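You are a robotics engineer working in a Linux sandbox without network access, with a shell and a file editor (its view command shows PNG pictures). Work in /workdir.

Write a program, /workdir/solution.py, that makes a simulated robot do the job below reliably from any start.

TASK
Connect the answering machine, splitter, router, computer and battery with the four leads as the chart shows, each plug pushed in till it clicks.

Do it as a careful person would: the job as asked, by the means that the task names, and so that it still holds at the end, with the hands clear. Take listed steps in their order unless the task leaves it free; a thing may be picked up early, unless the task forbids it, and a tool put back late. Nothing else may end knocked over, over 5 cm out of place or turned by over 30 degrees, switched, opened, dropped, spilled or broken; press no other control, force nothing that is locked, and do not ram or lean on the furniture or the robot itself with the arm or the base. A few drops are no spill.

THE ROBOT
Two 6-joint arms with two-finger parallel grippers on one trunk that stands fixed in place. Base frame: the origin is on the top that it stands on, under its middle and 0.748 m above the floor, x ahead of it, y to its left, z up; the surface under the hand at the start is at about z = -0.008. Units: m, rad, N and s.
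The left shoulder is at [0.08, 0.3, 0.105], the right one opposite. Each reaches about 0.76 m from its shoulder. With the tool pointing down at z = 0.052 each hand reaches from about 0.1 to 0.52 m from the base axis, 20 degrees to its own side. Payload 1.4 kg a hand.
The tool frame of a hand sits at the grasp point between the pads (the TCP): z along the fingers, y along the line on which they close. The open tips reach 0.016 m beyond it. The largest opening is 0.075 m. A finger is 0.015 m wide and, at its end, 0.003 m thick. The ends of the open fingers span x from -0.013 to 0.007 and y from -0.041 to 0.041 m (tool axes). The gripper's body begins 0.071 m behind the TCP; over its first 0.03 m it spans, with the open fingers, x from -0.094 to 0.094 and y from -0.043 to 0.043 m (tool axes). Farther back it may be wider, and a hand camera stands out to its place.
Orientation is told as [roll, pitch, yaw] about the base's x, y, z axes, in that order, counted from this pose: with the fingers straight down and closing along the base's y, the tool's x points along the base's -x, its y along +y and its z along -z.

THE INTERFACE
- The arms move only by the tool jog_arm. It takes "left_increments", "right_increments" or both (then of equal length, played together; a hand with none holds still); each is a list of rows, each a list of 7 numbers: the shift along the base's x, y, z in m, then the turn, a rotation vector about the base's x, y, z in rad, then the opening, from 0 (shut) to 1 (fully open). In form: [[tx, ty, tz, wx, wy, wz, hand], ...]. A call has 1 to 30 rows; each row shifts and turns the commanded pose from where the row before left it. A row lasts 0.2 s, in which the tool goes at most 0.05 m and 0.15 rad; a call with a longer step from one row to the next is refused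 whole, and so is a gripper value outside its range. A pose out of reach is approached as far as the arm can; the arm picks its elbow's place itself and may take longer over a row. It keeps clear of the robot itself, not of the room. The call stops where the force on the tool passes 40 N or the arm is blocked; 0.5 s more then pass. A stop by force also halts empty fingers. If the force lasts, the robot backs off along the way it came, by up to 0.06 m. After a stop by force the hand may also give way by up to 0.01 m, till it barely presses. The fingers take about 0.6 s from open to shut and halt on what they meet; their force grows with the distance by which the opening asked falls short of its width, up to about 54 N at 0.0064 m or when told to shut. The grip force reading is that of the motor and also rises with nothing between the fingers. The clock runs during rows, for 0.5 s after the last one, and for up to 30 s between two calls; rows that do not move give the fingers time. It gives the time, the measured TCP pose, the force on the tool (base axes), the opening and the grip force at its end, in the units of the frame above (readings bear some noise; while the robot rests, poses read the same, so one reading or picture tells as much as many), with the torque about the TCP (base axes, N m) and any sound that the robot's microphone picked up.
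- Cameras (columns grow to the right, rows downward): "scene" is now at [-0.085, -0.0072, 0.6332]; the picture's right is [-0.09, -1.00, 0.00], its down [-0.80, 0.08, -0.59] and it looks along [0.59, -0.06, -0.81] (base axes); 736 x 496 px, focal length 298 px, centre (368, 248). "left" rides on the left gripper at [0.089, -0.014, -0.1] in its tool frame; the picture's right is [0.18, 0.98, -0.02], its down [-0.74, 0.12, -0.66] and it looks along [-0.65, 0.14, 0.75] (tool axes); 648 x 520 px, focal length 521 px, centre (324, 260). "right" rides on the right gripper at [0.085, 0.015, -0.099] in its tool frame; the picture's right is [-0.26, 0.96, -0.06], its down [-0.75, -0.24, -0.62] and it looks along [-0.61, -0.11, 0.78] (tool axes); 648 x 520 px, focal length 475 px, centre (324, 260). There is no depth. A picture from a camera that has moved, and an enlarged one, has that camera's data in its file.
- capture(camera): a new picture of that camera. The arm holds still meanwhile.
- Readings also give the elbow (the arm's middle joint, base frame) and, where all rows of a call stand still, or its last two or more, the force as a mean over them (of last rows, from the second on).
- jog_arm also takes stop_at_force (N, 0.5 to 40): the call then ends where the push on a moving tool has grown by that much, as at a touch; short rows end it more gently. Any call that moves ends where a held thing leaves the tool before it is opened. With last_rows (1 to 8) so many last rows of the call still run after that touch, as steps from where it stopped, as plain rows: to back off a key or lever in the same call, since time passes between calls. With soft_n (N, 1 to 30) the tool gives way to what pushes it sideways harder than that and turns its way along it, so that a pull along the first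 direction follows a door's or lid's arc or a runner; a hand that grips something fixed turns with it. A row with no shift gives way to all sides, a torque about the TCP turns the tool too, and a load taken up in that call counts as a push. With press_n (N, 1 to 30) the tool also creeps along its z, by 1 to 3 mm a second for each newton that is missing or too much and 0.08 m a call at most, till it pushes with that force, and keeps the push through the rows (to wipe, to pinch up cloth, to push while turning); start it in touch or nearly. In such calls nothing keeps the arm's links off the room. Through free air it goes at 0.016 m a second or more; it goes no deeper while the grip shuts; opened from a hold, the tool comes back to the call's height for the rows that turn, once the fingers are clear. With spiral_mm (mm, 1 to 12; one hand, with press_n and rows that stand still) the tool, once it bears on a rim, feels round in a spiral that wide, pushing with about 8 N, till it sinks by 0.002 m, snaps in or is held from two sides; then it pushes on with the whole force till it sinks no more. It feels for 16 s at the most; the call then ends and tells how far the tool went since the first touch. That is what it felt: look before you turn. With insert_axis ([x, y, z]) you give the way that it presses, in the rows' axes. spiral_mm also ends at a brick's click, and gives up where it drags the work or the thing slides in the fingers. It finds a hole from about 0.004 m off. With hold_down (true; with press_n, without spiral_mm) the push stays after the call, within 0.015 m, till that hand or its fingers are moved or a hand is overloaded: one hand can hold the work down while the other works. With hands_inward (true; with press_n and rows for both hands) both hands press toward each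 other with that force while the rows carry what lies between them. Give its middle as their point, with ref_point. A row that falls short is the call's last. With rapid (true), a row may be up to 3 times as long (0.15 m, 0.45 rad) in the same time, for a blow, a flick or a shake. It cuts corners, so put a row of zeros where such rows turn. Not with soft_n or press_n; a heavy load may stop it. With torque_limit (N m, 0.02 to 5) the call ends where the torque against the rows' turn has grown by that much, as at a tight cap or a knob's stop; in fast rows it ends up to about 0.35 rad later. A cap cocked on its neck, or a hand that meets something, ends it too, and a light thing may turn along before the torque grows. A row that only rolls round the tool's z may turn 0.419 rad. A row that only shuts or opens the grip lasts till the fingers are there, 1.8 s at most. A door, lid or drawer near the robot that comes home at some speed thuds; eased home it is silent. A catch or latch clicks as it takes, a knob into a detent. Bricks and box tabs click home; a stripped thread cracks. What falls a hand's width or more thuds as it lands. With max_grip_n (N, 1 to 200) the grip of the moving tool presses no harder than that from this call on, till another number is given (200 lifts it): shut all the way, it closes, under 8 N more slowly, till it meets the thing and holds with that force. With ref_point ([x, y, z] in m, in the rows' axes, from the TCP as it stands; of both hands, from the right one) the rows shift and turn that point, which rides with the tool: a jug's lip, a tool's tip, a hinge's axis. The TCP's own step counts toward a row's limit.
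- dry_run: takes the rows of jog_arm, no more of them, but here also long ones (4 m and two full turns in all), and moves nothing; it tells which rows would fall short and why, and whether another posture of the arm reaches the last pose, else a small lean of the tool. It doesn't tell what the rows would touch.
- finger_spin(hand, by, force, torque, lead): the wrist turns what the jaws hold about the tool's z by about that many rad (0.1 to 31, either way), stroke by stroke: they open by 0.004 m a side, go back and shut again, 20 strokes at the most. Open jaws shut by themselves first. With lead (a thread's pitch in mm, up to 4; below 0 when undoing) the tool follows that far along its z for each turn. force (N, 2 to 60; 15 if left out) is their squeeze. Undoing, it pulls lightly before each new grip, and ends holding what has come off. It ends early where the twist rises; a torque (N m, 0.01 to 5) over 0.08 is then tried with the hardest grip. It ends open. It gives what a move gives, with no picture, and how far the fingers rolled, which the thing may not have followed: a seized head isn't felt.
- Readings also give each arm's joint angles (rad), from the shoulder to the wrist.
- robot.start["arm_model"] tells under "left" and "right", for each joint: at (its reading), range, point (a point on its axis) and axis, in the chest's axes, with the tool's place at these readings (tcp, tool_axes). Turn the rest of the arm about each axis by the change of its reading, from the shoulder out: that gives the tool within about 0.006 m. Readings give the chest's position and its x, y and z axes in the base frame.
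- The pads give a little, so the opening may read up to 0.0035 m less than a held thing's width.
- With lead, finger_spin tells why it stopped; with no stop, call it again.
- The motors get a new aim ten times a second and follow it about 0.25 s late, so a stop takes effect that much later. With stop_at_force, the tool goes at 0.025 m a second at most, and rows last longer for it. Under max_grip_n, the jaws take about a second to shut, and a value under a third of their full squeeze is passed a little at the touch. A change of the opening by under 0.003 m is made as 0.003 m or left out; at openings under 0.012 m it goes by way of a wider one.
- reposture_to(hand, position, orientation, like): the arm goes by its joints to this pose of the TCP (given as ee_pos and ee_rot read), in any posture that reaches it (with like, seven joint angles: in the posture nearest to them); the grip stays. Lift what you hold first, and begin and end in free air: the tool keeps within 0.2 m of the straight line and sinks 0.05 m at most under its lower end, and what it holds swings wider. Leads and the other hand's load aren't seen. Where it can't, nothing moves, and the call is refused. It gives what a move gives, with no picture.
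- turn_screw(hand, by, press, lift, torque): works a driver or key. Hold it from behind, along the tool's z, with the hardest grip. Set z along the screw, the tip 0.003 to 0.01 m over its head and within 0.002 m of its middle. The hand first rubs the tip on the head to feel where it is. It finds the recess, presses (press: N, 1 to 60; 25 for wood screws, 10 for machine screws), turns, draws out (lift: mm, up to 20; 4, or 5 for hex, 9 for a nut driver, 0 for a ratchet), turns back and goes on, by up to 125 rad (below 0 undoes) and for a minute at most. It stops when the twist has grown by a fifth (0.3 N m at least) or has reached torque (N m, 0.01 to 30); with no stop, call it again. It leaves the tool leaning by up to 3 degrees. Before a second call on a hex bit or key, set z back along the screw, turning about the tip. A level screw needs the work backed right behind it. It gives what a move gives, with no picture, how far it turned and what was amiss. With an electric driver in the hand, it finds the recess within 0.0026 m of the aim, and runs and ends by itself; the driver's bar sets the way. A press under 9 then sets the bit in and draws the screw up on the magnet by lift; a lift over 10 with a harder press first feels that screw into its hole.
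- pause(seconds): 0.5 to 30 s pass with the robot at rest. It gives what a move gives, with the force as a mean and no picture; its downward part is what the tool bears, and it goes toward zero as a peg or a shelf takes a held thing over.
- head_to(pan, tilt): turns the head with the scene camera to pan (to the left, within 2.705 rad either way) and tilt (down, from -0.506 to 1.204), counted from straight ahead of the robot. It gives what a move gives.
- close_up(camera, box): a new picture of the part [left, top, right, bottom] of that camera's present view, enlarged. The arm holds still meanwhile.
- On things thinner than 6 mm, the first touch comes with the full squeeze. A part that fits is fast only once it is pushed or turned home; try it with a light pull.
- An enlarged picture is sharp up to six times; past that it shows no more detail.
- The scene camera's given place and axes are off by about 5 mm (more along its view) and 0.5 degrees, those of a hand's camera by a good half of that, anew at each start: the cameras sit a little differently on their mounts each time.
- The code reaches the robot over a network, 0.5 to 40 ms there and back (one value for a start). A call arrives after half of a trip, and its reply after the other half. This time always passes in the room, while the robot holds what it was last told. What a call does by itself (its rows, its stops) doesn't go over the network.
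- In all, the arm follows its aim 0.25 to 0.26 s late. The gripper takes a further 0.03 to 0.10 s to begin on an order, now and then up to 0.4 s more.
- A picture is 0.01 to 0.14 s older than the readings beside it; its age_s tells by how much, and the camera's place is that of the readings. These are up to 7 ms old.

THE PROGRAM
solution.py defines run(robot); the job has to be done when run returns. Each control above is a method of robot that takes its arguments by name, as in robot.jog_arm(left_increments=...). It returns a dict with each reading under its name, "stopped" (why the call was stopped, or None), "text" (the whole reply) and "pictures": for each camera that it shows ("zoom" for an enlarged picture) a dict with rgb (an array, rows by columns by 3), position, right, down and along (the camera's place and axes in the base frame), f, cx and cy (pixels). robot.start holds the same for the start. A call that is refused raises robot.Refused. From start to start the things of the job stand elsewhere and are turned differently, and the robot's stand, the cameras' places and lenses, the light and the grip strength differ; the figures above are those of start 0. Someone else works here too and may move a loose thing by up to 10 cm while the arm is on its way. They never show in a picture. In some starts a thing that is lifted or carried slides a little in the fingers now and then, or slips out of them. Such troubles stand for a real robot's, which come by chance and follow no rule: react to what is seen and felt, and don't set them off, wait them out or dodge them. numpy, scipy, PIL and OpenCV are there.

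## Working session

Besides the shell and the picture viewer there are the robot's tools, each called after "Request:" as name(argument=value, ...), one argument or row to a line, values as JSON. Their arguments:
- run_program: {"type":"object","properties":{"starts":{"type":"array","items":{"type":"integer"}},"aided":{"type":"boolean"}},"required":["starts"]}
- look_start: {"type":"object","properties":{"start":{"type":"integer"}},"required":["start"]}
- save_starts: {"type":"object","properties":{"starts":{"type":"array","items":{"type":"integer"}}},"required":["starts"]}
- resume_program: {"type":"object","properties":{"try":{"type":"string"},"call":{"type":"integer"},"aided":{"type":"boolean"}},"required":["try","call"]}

Start 0 reads:
time_s: 0.0
left_ee_pos: [0.3987, 0.2972, 0.1118]
left_ee_rot: [0.0, 0.017, 0.0]
left_force: [-0.5, 0.1, 0.3]
left_wrist_torque: [-0.03, 0.0, 0.0]
left_opening: 0.0749
left_finger_force: 0.1
left_joint angles: [0.007, 0.45, 0.0, 1.328, 1.382, 1.571, 0.007]
left_elbow: [0.1948, 0.2992, 0.3429]
right_ee_pos: [0.3993, -0.2968, 0.1268]
right_ee_rot: [0.005, 0.021, 0.002]
right_force: [1.0, 0.1, 0.4]
right_wrist_torque: [0.0, 0.05, -0.01]
right_opening: 0.0749
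right_finger_force: 0.1
right_joint angles: [0.007, 0.461, 0.0, 1.253, 1.449, 1.566, 0.005]
right_elbow: [0.197, -0.299, 0.3417]
chest position: [-0.0002, 0.0001, 0.1051]
chest axes: [[1.0, 0.0, 0.0], [0.0, 1.0, 0.0], [0.0, 0.0, 1.0]]
head pan, tilt: [-0.094, 0.941]
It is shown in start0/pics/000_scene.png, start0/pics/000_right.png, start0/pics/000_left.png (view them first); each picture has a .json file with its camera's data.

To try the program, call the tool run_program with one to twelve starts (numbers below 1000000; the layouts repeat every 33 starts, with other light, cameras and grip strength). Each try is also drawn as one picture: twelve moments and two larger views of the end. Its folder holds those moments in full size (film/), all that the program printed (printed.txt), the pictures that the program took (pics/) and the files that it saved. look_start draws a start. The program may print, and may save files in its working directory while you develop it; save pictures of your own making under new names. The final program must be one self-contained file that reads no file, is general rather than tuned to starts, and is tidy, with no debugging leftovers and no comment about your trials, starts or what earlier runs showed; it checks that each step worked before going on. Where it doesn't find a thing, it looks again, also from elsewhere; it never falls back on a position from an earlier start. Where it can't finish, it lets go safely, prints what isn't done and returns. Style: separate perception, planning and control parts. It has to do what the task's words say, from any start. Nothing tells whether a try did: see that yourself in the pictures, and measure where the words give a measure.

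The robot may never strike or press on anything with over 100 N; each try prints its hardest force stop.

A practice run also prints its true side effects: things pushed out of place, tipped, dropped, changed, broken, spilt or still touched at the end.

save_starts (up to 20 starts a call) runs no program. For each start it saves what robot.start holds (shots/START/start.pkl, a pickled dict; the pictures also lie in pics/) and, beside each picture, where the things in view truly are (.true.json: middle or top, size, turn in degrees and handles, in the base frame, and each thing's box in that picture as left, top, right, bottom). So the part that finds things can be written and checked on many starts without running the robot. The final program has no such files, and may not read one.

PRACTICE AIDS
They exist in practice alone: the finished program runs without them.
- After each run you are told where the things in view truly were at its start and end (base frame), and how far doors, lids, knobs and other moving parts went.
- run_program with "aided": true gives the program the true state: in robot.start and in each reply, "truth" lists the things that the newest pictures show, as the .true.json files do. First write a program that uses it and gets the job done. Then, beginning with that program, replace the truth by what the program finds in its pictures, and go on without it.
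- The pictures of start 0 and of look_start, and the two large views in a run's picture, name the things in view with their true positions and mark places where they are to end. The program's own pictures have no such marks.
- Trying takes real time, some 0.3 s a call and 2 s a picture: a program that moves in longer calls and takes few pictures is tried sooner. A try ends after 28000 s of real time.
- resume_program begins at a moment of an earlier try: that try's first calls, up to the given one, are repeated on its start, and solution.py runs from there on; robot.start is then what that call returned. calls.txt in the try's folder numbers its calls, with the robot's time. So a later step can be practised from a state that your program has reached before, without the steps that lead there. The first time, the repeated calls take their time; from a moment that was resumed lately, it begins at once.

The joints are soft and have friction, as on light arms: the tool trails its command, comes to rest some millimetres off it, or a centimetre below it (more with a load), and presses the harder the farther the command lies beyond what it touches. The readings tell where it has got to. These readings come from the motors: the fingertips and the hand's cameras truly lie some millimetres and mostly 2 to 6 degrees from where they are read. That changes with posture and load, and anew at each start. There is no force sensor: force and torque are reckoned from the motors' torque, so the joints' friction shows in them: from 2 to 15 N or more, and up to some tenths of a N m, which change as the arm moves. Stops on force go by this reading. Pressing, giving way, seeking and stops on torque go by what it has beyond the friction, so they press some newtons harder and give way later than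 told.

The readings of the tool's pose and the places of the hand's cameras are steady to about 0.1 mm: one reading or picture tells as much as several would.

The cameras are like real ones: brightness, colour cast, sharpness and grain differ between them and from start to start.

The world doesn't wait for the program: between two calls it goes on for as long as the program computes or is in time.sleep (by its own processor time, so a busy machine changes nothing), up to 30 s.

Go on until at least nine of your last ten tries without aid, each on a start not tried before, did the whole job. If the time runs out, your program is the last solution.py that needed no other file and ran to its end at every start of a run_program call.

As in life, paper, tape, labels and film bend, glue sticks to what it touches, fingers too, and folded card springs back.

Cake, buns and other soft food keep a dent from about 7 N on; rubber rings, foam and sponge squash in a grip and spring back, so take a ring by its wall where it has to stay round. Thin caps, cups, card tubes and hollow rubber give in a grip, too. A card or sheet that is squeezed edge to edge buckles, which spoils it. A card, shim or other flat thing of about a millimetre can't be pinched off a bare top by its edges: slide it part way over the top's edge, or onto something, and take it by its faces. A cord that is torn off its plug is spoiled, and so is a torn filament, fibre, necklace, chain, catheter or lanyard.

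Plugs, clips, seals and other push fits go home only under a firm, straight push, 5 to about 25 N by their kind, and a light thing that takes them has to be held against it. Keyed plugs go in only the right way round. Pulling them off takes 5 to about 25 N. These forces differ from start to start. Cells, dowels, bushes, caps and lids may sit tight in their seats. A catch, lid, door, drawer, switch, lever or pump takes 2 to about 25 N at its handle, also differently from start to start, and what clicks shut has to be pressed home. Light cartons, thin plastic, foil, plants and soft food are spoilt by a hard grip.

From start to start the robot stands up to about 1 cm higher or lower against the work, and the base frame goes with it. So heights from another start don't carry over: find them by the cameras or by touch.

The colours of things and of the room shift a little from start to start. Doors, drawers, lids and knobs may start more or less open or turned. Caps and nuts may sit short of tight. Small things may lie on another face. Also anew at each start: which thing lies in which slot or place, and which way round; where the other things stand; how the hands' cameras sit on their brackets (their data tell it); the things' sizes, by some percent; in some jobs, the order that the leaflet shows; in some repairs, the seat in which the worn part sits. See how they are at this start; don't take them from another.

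```bash
cd /workdir; ls -laR . | head -50; cat start0/pics/*.json; nproc; free -g; python3 -c "import cv2, scipy, numpy; print(cv2.__version__, scipy.__version__, numpy.__version__)"; pip list 2>/dev/null
```

```text
.:
total 16
drwxr-xr-x  4 agent agent 4096 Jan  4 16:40 .
drwxr-xr-x 22 root  root  4096 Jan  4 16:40 ..
drwxr-xr-x  2 agent agent 4096 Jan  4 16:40 pics
drwxr-xr-x  3 agent agent 4096 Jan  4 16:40 start0

./pics:
total 8
drwxr-xr-x 2 agent agent 4096 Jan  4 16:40 .
drwxr-xr-x 4 agent agent 4096 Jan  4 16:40 ..

./start0:
total 12
drwxr-xr-x 3 agent agent 4096 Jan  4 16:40 .
drwxr-xr-x 4 agent agent 4096 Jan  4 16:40 ..
drwxr-xr-x 2 agent agent 4096 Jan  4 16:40 pics

./start0/pics:
total 1280
drwxr-xr-x 2 agent agent   4096 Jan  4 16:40 .
drwxr-xr-x 3 agent agent   4096 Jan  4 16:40 ..
-rw-r--r-- 1 agent agent    196 Jan  1  1970 000_left.json
-rw-r--r-- 1 agent agent 345868 Jan  1  1970 000_left.png
-rw-r--r-- 1 agent agent    200 Jan  1  1970 000_right.json
-rw-r--r-- 1 agent agent 356069 Jan  1  1970 000_right.png
-rw-r--r-- 1 agent agent    200 Jan  1  1970 000_scene.json
-rw-r--r-- 1 agent agent 583976 Jan  1  1970 000_scene.png
{"position": [0.311, 0.2824, 0.2135], "right": [-0.183, 0.9828, 0.0252], "down": [0.7519, 0.1234, 0.6478], "along": [0.6334, 0.1375, -0.7615], "f": 521.3, "cx": 324.0, "cy": 260.0, "age_s": 0.037}{"position": [0.3173, -0.2835, 0.2283], "right": [0.2612, 0.9633, 0.0614], "down": [0.7602, -0.2444, 0.6019], "along": [0.5949, -0.1105, -0.7961], "f": 474.7, "cx": 324.0, "cy": 260.0, "age_s": 0.045}{"position": [-0.085, -0.0072, 0.6332], "right": [-0.0947, -0.9955, 0.0], "down": [-0.8039, 0.0765, -0.5899], "along": [0.5872, -0.0559, -0.8075], "f": 298.4, "cx": 368.0, "cy": 248.0, "age_s": 0.015}2
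               total        used        free      shared  buff/cache   available
Mem:               3           0           3           0           0           3
Swap:              0           0           0
4.12.0 1.16.1 2.3.5
```

View /workdir/start0/pics/000_scene.png

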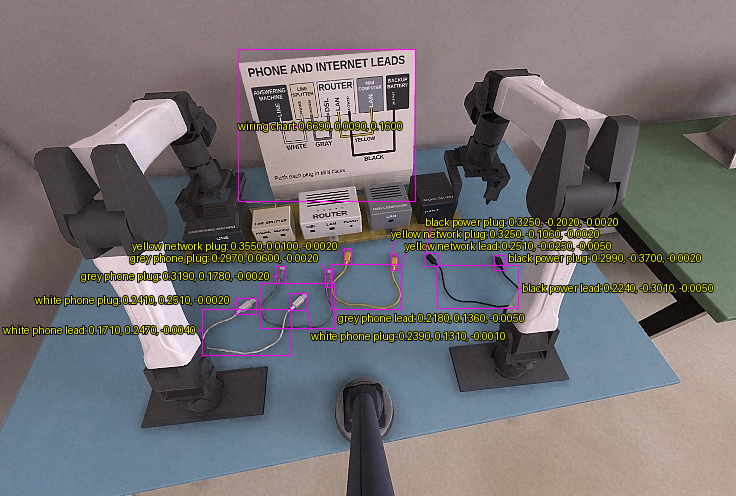

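View /workdir/start0/pics/000_right.png

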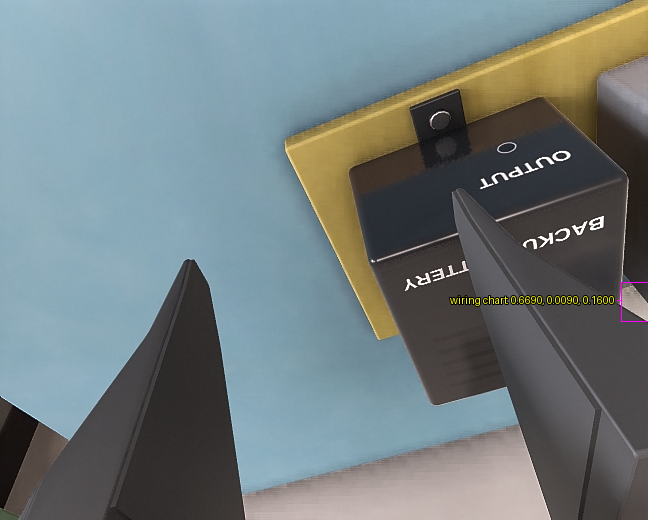

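View /workdir/start0/pics/000_left.png

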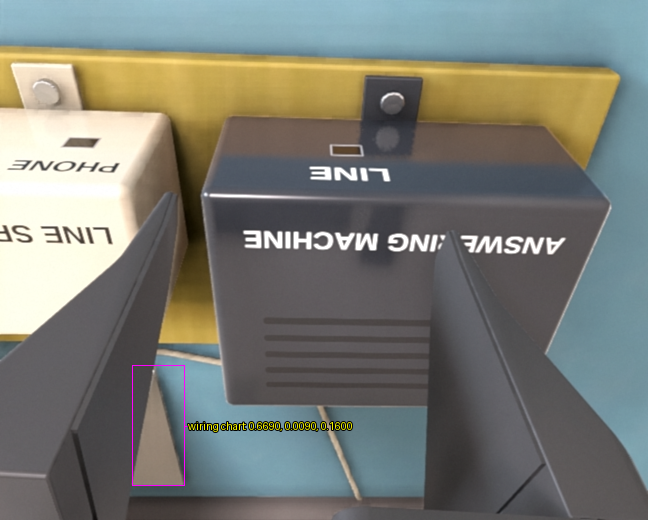

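Request:
save_starts(
  starts=[0,1,2,3,4,5,6,7,8,9,10,11,12,13,14,15,16,17,18,19],
)

```text
shots/0: start.pkl, pics/000_scene.true.json, pics/000_right.true.json, pics/000_left.true.json
shots/1: start.pkl, pics/000_scene.true.json, pics/000_right.true.json, pics/000_left.true.json
shots/2: start.pkl, pics/000_scene.true.json, pics/000_right.true.json, pics/000_left.true.json
shots/3: start.pkl, pics/000_scene.true.json, pics/000_right.true.json, pics/000_left.true.json
shots/4: start.pkl, pics/000_scene.true.json, pics/000_right.true.json, pics/000_left.true.json
shots/5: start.pkl, pics/000_scene.true.json, pics/000_right.true.json, pics/000_left.true.json
shots/6: start.pkl, pics/000_scene.true.json, pics/000_right.true.json, pics/000_left.true.json
shots/7: start.pkl, pics/000_scene.true.json, pics/000_right.true.json, pics/000_left.true.json
shots/8: start.pkl, pics/000_scene.true.json, pics/000_right.true.json, pics/000_left.true.json
shots/9: start.pkl, pics/000_scene.true.json, pics/000_right.true.json, pics/000_left.true.json
shots/10: start.pkl, pics/000_scene.true.json, pics/000_right.true.json, pics/000_left.true.json
shots/11: start.pkl, pics/000_scene.true.json, pics/000_right.true.json, pics/000_left.true.json
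shots/12: start.pkl, pics/000_scene.true.json, pics/000_right.true.json, pics/000_left.true.json
shots/13: start.pkl, pics/000_scene.true.json, pics/000_right.true.json, pics/000_left.true.json
shots/14: start.pkl, pics/000_scene.true.json, pics/000_right.true.json, pics/000_left.true.json
shots/15: start.pkl, pics/000_scene.true.json, pics/000_right.true.json, pics/000_left.true.json
shots/16: start.pkl, pics/000_scene.true.json, pics/000_right.true.json, pics/000_left.true.json
shots/17: start.pkl, pics/000_scene.true.json, pics/000_right.true.json, pics/000_left.true.json
shots/18: start.pkl, pics/000_scene.true.json, pics/000_right.true.json, pics/000_left.true.json
shots/19: start.pkl, pics/000_scene.true.json, pics/000_right.true.json, pics/000_left.true.json
```

Request:
look_start(
  start=1,
)

```text
time_s: 0.0
left_ee_pos: [0.3967, 0.2968, 0.1133]
left_ee_rot: [-0.003, 0.026, 0.0]
left_force: [0.6, 0.3, 0.8]
left_wrist_torque: [0.01, 0.01, -0.04]
left_opening: 0.075
left_finger_force: 0.0
left_joint angles: [0.007, 0.45, 0.0, 1.323, 1.395, 1.567, 0.007]
left_elbow: [0.1949, 0.299, 0.3429]
right_ee_pos: [0.3979, -0.2969, 0.1199]
right_ee_rot: [0.003, 0.032, 0.0]
right_force: [-0.3, 0.5, -0.5]
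right_wrist_torque: [0.01, 0.06, -0.02]
right_opening: 0.075
right_finger_force: 0.0
right_joint angles: [0.007, 0.463, 0.0, 1.279, 1.431, 1.567, 0.005]
right_elbow: [0.198, -0.2991, 0.341]
chest position: [-0.0001, 0.0001, 0.105]
chest axes: [[1.0, 0.0, 0.0], [0.0, 1.0, 0.0], [0.0, 0.0, 1.0]]
head pan, tilt: [0.288, 1.051]
pictures: runs/002_start1/pics/000_scene.png, runs/002_start1/pics/000_right.png, runs/002_start1/pics/000_left.png
```

View /workdir/runs/002_start1/pics/000_scene.png

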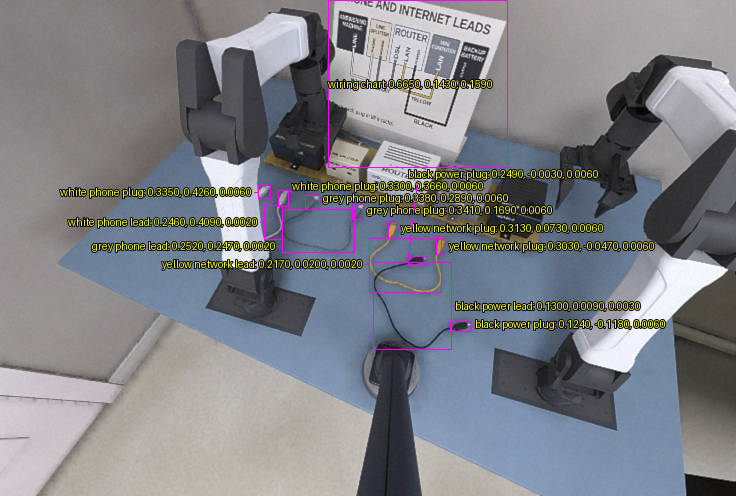

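Request:
save_starts(
  starts=[20,21,22,23,24,25,26,27,28,29,30,31,32],
)

```text
shots/20: start.pkl, pics/000_scene.true.json, pics/000_right.true.json, pics/000_left.true.json
shots/21: start.pkl, pics/000_scene.true.json, pics/000_right.true.json, pics/000_left.true.json
shots/22: start.pkl, pics/000_scene.true.json, pics/000_right.true.json, pics/000_left.true.json
shots/23: start.pkl, pics/000_scene.true.json, pics/000_right.true.json, pics/000_left.true.json
shots/24: start.pkl, pics/000_scene.true.json, pics/000_right.true.json, pics/000_left.true.json
shots/25: start.pkl, pics/000_scene.true.json, pics/000_right.true.json, pics/000_left.true.json
shots/26: start.pkl, pics/000_scene.true.json, pics/000_right.true.json, pics/000_left.true.json
shots/27: start.pkl, pics/000_scene.true.json, pics/000_right.true.json, pics/000_left.true.json
shots/28: start.pkl, pics/000_scene.true.json, pics/000_right.true.json, pics/000_left.true.json
shots/29: start.pkl, pics/000_scene.true.json, pics/000_right.true.json, pics/000_left.true.json
shots/30: start.pkl, pics/000_scene.true.json, pics/000_right.true.json, pics/000_left.true.json
shots/31: start.pkl, pics/000_scene.true.json, pics/000_right.true.json, pics/000_left.true.json
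shots/32: start.pkl, pics/000_scene.true.json, pics/000_right.true.json, pics/000_left.true.json
```

```bash
cd /workdir; mkdir -p tmp; cat > mont.py <<'E'
import pickle,cv2,numpy as np
for g in range(6):
    ims=[]
    for s in range(g*6,g*6+6):
        s=min(s,32)
        d=pickle.load(open(f'shots/{s}/start.pkl','rb'))
        im=d['pictures']['scene']['rgb'][:420,:,::-1].copy()
        cv2.putText(im,str(s),(10,30),0,1,(0,0,255),2)
        ims.append(im)
    cv2.imwrite(f'tmp/m{g}.png',np.vstack([np.hstack(ims[i:i+2]) for i in (0,2,4)]))
E
python3 mont.py
python3 - <<'E'
import json
for s in range(33):
    t=json.load(open(f'/workdir/shots/{s}/pics/000_scene.true.json'))['things']
    print(s, ' | '.join(f"{x['name'][:2]} {x['centre'][0]:.2f},{x['centre'][1]:.2f},{x['centre'][2]:.3f} {x['yaw']:.0f} {x['tilt']}" for x in t if 'yaw' in x))
print({x['name'] for s in range(33) for x in json.load(open(f'/workdir/shots/{s}/pics/000_scene.true.json'))['things']})
print({(x['name'],tuple(x['size'])) for s in range(33) for x in json.load(open(f'/workdir/shots/{s}/pics/000_scene.true.json'))['things'] if 'plug' in x['name']})
E
```

```text
0 wh 0.24,0.25,-0.002 -139 90 | wh 0.24,0.13,-0.001 -134 88 | gr 0.32,0.18,-0.002 -101 90 | gr 0.30,0.06,-0.002 -101 90 | ye 0.35,0.01,-0.002 -104 90 | ye 0.33,-0.11,-0.002 -104 90 | bl 0.33,-0.20,-0.002 -61 90 | bl 0.30,-0.37,-0.002 -87 90 | wi 0.67,0.01,0.160 -86 0
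1 wh 0.34,0.43,0.006 -109 90 | wh 0.33,0.37,0.006 -87 90 | gr 0.34,0.29,0.006 -108 90 | gr 0.34,0.17,0.006 -100 90 | ye 0.31,0.07,0.006 -95 90 | ye 0.30,-0.05,0.006 -95 90 | bl 0.25,-0.00,0.006 -148 90 | bl 0.12,-0.12,0.006 -151 90 | wi 0.67,0.14,0.159 -101 0
2 wh 0.23,0.34,-0.001 -56 90 | wh 0.35,0.19,-0.001 -100 90 | gr 0.35,0.15,-0.001 -70 90 | gr 0.32,0.03,-0.001 -119 90 | ye 0.30,0.10,-0.001 -86 90 | ye 0.32,-0.01,-0.001 -72 90 | bl 0.28,-0.15,-0.001 -131 90 | bl 0.29,-0.20,-0.001 -92 90 | wi 0.66,-0.05,0.154 -91 0
3 wh 0.32,0.29,-0.003 -95 90 | wh 0.34,0.15,-0.003 -59 90 | gr 0.29,0.19,-0.003 -95 87 | gr 0.33,0.06,-0.003 -81 90 | ye 0.33,-0.03,-0.003 -89 90 | ye 0.30,-0.09,-0.003 -92 90 | bl 0.28,-0.21,-0.003 -61 90 | bl 0.37,-0.26,-0.003 -26 90 | wi 0.65,0.12,0.152 -85 0
4 wh 0.22,0.48,-0.004 -97 90 | wh 0.30,0.42,-0.004 -80 90 | gr 0.30,0.25,-0.004 -75 90 | gr 0.22,0.15,-0.004 -55 90 | ye 0.26,-0.02,-0.004 -125 90 | ye 0.23,-0.09,-0.004 -86 90 | bl 0.23,-0.17,-0.004 -101 90 | bl 0.30,-0.30,-0.004 -107 90 | wi 0.62,0.14,0.156 -89 0
5 wh 0.22,0.37,0.002 -43 90 | gr 0.25,0.29,0.002 -38 90 | gr 0.35,0.15,0.002 -81 90 | ye 0.30,0.06,0.002 -134 90 | ye 0.25,0.03,0.002 -61 90 | bl 0.33,-0.10,0.002 -91 90 | bl 0.25,-0.22,0.002 -112 90 | wi 0.64,0.15,0.161 -84 0
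6 wh 0.28,0.33,-0.002 -54 90 | wh 0.33,0.13,-0.001 -116 87 | gr 0.30,0.10,-0.001 -132 87 | gr 0.29,0.05,-0.002 -93 90 | ye 0.34,-0.18,-0.002 -97 90 | ye 0.26,-0.17,-0.002 -43 90 | bl 0.33,-0.33,-0.002 -100 90 | bl 0.30,-0.39,-0.002 -56 90 | wi 0.67,-0.07,0.156 -82 0
7 wh 0.31,0.29,0.002 -62 90 | wh 0.27,0.14,0.002 -88 90 | gr 0.27,0.02,0.002 -93 90 | gr 0.26,-0.06,0.002 -66 90 | ye 0.26,-0.18,0.002 -91 90 | ye 0.27,-0.27,0.002 -69 90 | bl 0.32,-0.23,0.002 -86 90 | bl 0.29,-0.33,0.002 -83 90 | wi 0.63,0.02,0.152 -85 0
8 wh 0.28,0.37,0.001 -65 90 | wh 0.27,0.17,0.001 -102 90 | gr 0.33,0.05,0.001 -125 90 | gr 0.28,-0.01,0.001 -82 90 | ye 0.34,-0.12,0.001 -129 90 | ye 0.29,-0.17,0.001 -131 90 | bl 0.26,-0.30,0.001 -106 90 | bl 0.33,-0.39,0.001 -77 90 | wi 0.65,-0.08,0.155 -90 0
9 wh 0.36,0.58,0.002 -143 90 | gr 0.26,0.35,0.002 -81 90 | gr 0.35,0.21,0.002 -89 90 | ye 0.29,0.11,0.002 -148 90 | ye 0.29,0.03,0.002 -117 90 | bl 0.20,-0.12,0.002 -171 90 | bl 0.11,-0.21,0.002 -163 90 | wi 0.63,0.12,0.152 -92 0
10 gr 0.24,0.33,-0.004 -89 90 | gr 0.34,0.24,-0.004 -85 90 | ye 0.37,0.18,-0.004 -56 90 | ye 0.34,0.04,-0.004 -57 90 | bl 0.16,-0.06,-0.004 -44 90 | bl 0.21,-0.07,-0.004 -50 90 | wi 0.66,0.14,0.158 -94 0
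11 wh 0.30,0.33,0.005 -90 90 | wh 0.28,0.16,0.005 -91 90 | gr 0.28,0.11,0.005 -79 90 | gr 0.31,-0.01,0.005 -77 90 | ye 0.28,-0.06,0.006 -91 86 | ye 0.28,-0.18,0.005 -90 90 | bl 0.27,-0.30,0.005 -133 90 | wi 0.66,-0.09,0.156 -98 0
12 wh 0.28,0.57,0.006 -91 90 | wh 0.26,0.39,0.006 -126 90 | gr 0.24,0.17,0.006 -109 90 | gr 0.23,-0.03,0.011 -99 75 | ye 0.32,0.03,0.006 -113 90 | ye 0.27,-0.08,0.006 -115 90 | bl 0.31,-0.23,0.006 -110 90 | bl 0.32,-0.30,0.006 -104 90 | wi 0.65,0.14,0.168 -85 0
13 wh 0.18,0.14,0.006 -45 90 | wh 0.27,0.06,0.006 -45 88 | gr 0.30,0.01,0.006 -100 90 | gr 0.28,-0.11,0.006 -99 90 | ye 0.35,-0.24,0.006 -75 90 | bl 0.32,-0.29,0.006 -93 90 | wi 0.65,-0.19,0.167 -84 0
14 wh 0.32,0.24,0.001 -84 90 | gr 0.30,0.15,0.001 -71 90 | gr 0.30,0.09,0.001 -64 90 | ye 0.33,0.00,0.001 -90 90 | ye 0.35,-0.06,0.001 -42 90 | bl 0.30,-0.28,0.001 -42 90 | bl 0.26,-0.40,0.001 -16 90 | wi 0.63,0.06,0.152 -90 0
15 wh 0.19,0.15,0.000 -76 90 | wh 0.20,0.01,0.000 -115 90 | gr 0.25,-0.12,0.000 -130 90 | gr 0.26,-0.26,0.000 -99 90 | ye 0.30,-0.30,0.000 -91 90 | bl 0.33,-0.44,0.000 -56 90 | bl 0.31,-0.63,0.000 -99 90 | wi 0.63,-0.21,0.159 -83 0
16 wh 0.24,0.04,0.000 -121 90 | wh 0.15,-0.05,0.000 -105 90 | gr 0.23,-0.11,0.000 -62 90 | gr 0.32,-0.27,0.000 -76 90 | ye 0.27,-0.33,0.000 -78 90 | bl 0.29,-0.38,0.000 -117 90 | bl 0.23,-0.52,0.000 -106 90 | wi 0.62,-0.32,0.163 -92 0
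17 wh 0.24,0.34,-0.001 -108 90 | gr 0.28,0.30,-0.001 -67 90 | gr 0.33,0.19,-0.001 -67 90 | ye 0.30,0.12,-0.001 -83 88 | ye 0.33,0.05,-0.001 -70 90 | bl 0.31,-0.12,-0.001 -100 90 | bl 0.28,-0.22,-0.001 -92 90 | wi 0.65,0.17,0.151 -81 0
18 wh 0.33,0.31,0.003 -44 90 | gr 0.26,0.17,0.003 -31 90 | gr 0.34,0.07,0.003 -25 90 | ye 0.27,0.02,0.003 -72 90 | ye 0.26,-0.07,0.003 -83 90 | bl 0.22,-0.16,0.003 -77 90 | bl 0.27,-0.20,0.003 -61 90 | wi 0.67,0.06,0.162 -94 0
19 wh 0.30,0.34,0.002 -155 90 | wh 0.23,0.24,0.002 -127 90 | gr 0.26,0.17,0.002 -80 90 | gr 0.24,0.02,0.002 -109 90 | ye 0.34,0.07,0.002 -93 90 | ye 0.22,-0.04,0.002 -117 90 | bl 0.31,-0.16,0.002 -42 90 | bl 0.35,-0.32,0.002 -77 90 | wi 0.65,0.08,0.162 -87 0
20 wh 0.28,0.40,0.004 -28 90 | gr 0.29,0.22,0.003 167 90 | gr 0.23,0.17,0.003 -164 90 | ye 0.34,0.09,0.003 -95 90 | ye 0.33,-0.07,0.003 -107 90 | bl 0.20,-0.16,0.003 -41 90 | bl 0.32,-0.29,0.003 -63 90 | wi 0.65,0.17,0.163 -93 0
21 wh 0.18,0.08,-0.003 -42 90 | wh 0.21,0.05,-0.003 10 90 | gr 0.24,-0.14,-0.003 -47 90 | gr 0.35,-0.13,-0.003 -27 90 | ye 0.39,-0.23,-0.003 -44 90 | ye 0.46,-0.31,-0.002 -39 87 | bl 0.46,-0.35,-0.003 -58 89 | bl 0.51,-0.51,-0.003 -108 90 | wi 0.60,0.09,0.149 -54 0
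22 wh 0.11,0.62,0.000 -113 90 | wh 0.10,0.49,0.000 -102 90 | ye 0.23,0.27,0.000 -43 90 | ye 0.34,0.19,0.000 -36 90 | bl 0.32,0.02,0.000 -113 90 | bl 0.27,-0.04,0.000 -114 90 | wi 0.62,0.35,0.161 -81 0
23 wh 0.25,0.39,0.000 -27 90 | wh 0.32,0.20,0.000 -46 90 | gr 0.34,0.11,0.000 -67 90 | gr 0.29,0.01,0.000 -49 90 | ye 0.25,0.01,0.000 -58 87 | ye 0.25,-0.09,0.000 -31 90 | bl 0.34,-0.35,0.000 -28 90 | bl 0.36,-0.42,0.000 -21 90 | wi 0.66,0.00,0.159 -90 0
24 wh 0.24,0.25,0.004 -146 90 | gr 0.28,0.16,0.004 -66 90 | gr 0.33,0.05,0.004 -66 90 | ye 0.29,0.09,0.004 -25 90 | ye 0.30,-0.13,0.004 -49 90 | bl 0.32,-0.21,0.005 -125 87 | bl 0.31,-0.28,0.004 -77 90 | wi 0.64,0.14,0.156 -83 0
25 wh 0.24,0.54,0.001 -45 90 | wh 0.24,0.32,0.001 -101 90 | gr 0.38,0.31,0.001 -124 90 | gr 0.33,0.11,0.001 -155 90 | ye 0.36,-0.03,0.001 -100 90 | ye 0.26,-0.04,0.001 -59 90 | bl 0.34,-0.14,0.001 -34 90 | bl 0.35,-0.27,0.001 -25 90 | wi 0.65,0.05,0.153 -94 0
26 wh 0.29,0.36,-0.001 -77 90 | gr 0.33,0.19,-0.001 -145 90 | gr 0.29,0.15,0.000 -105 90 | ye 0.33,0.14,-0.001 -74 90 | ye 0.28,-0.02,-0.001 -105 90 | bl 0.33,-0.23,-0.001 -91 90 | bl 0.35,-0.37,-0.001 -92 90 | wi 0.65,0.15,0.156 -90 0
27 wh 0.28,0.38,0.003 -109 90 | wh 0.30,0.27,0.003 -113 90 | gr 0.31,0.12,0.003 -81 90 | gr 0.33,0.01,0.003 -88 90 | ye 0.29,0.03,0.003 -105 90 | ye 0.33,-0.10,0.003 -112 90 | bl 0.31,-0.05,0.004 -67 90 | bl 0.27,-0.19,0.003 -114 90 | wi 0.65,0.05,0.160 -86 0
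28 wh 0.27,0.31,-0.002 -100 90 | wh 0.22,0.21,-0.002 -85 90 | gr 0.27,0.10,-0.002 -121 90 | gr 0.34,0.07,-0.002 -107 90 | ye 0.24,-0.08,-0.002 -85 90 | ye 0.23,-0.19,-0.002 -76 90 | bl 0.30,-0.30,-0.002 -85 90 | bl 0.32,-0.42,-0.002 -67 90 | wi 0.64,0.01,0.149 -93 0
29 wh 0.20,0.17,-0.003 -83 90 | wh 0.24,0.09,-0.003 -66 90 | gr 0.26,-0.09,-0.003 -60 90 | gr 0.32,-0.16,-0.003 -35 90 | ye 0.34,-0.25,-0.003 -64 90 | ye 0.29,-0.31,-0.003 -20 90 | bl 0.33,-0.41,-0.003 -43 90 | wi 0.64,-0.18,0.158 -86 0
30 wh 0.26,0.33,0.000 -130 90 | gr 0.26,0.10,0.000 -61 90 | gr 0.32,-0.01,0.000 -61 90 | ye 0.23,-0.01,0.000 -107 89 | ye 0.31,-0.10,0.000 -96 90 | bl 0.29,-0.14,0.001 -86 90 | bl 0.36,-0.21,0.000 -60 90 | wi 0.64,0.12,0.151 -88 0
31 wh 0.25,0.17,0.001 -93 90 | wh 0.20,0.06,0.001 -121 90 | gr 0.29,-0.06,0.001 -133 90 | gr 0.27,-0.13,0.001 -113 90 | ye 0.31,-0.28,0.001 -112 90 | ye 0.38,-0.40,0.001 -108 90 | bl 0.24,-0.55,0.001 -62 90 | wi 0.66,-0.18,0.156 -87 0
32 wh 0.27,0.28,-0.003 -121 90 | wh 0.34,0.18,-0.003 -111 90 | gr 0.27,0.06,-0.002 -74 89 | gr 0.28,-0.10,-0.003 -106 90 | ye 0.31,0.07,-0.003 -104 90 | ye 0.35,-0.06,-0.003 -102 90 | bl 0.31,-0.30,-0.003 -66 90 | wi 0.65,-0.00,0.159 -87 0
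{'grey phone plug', 'yellow network lead', 'yellow network plug', 'white phone plug', 'grey phone lead', 'black power lead', 'white phone lead', 'black power plug', 'wiring chart'}
{('black power plug', (0.013, 0.012, 0.046)), ('white phone plug', (0.013, 0.012, 0.048)), ('grey phone plug', (0.013, 0.012, 0.048)), ('yellow network plug', (0.013, 0.012, 0.049))}
```

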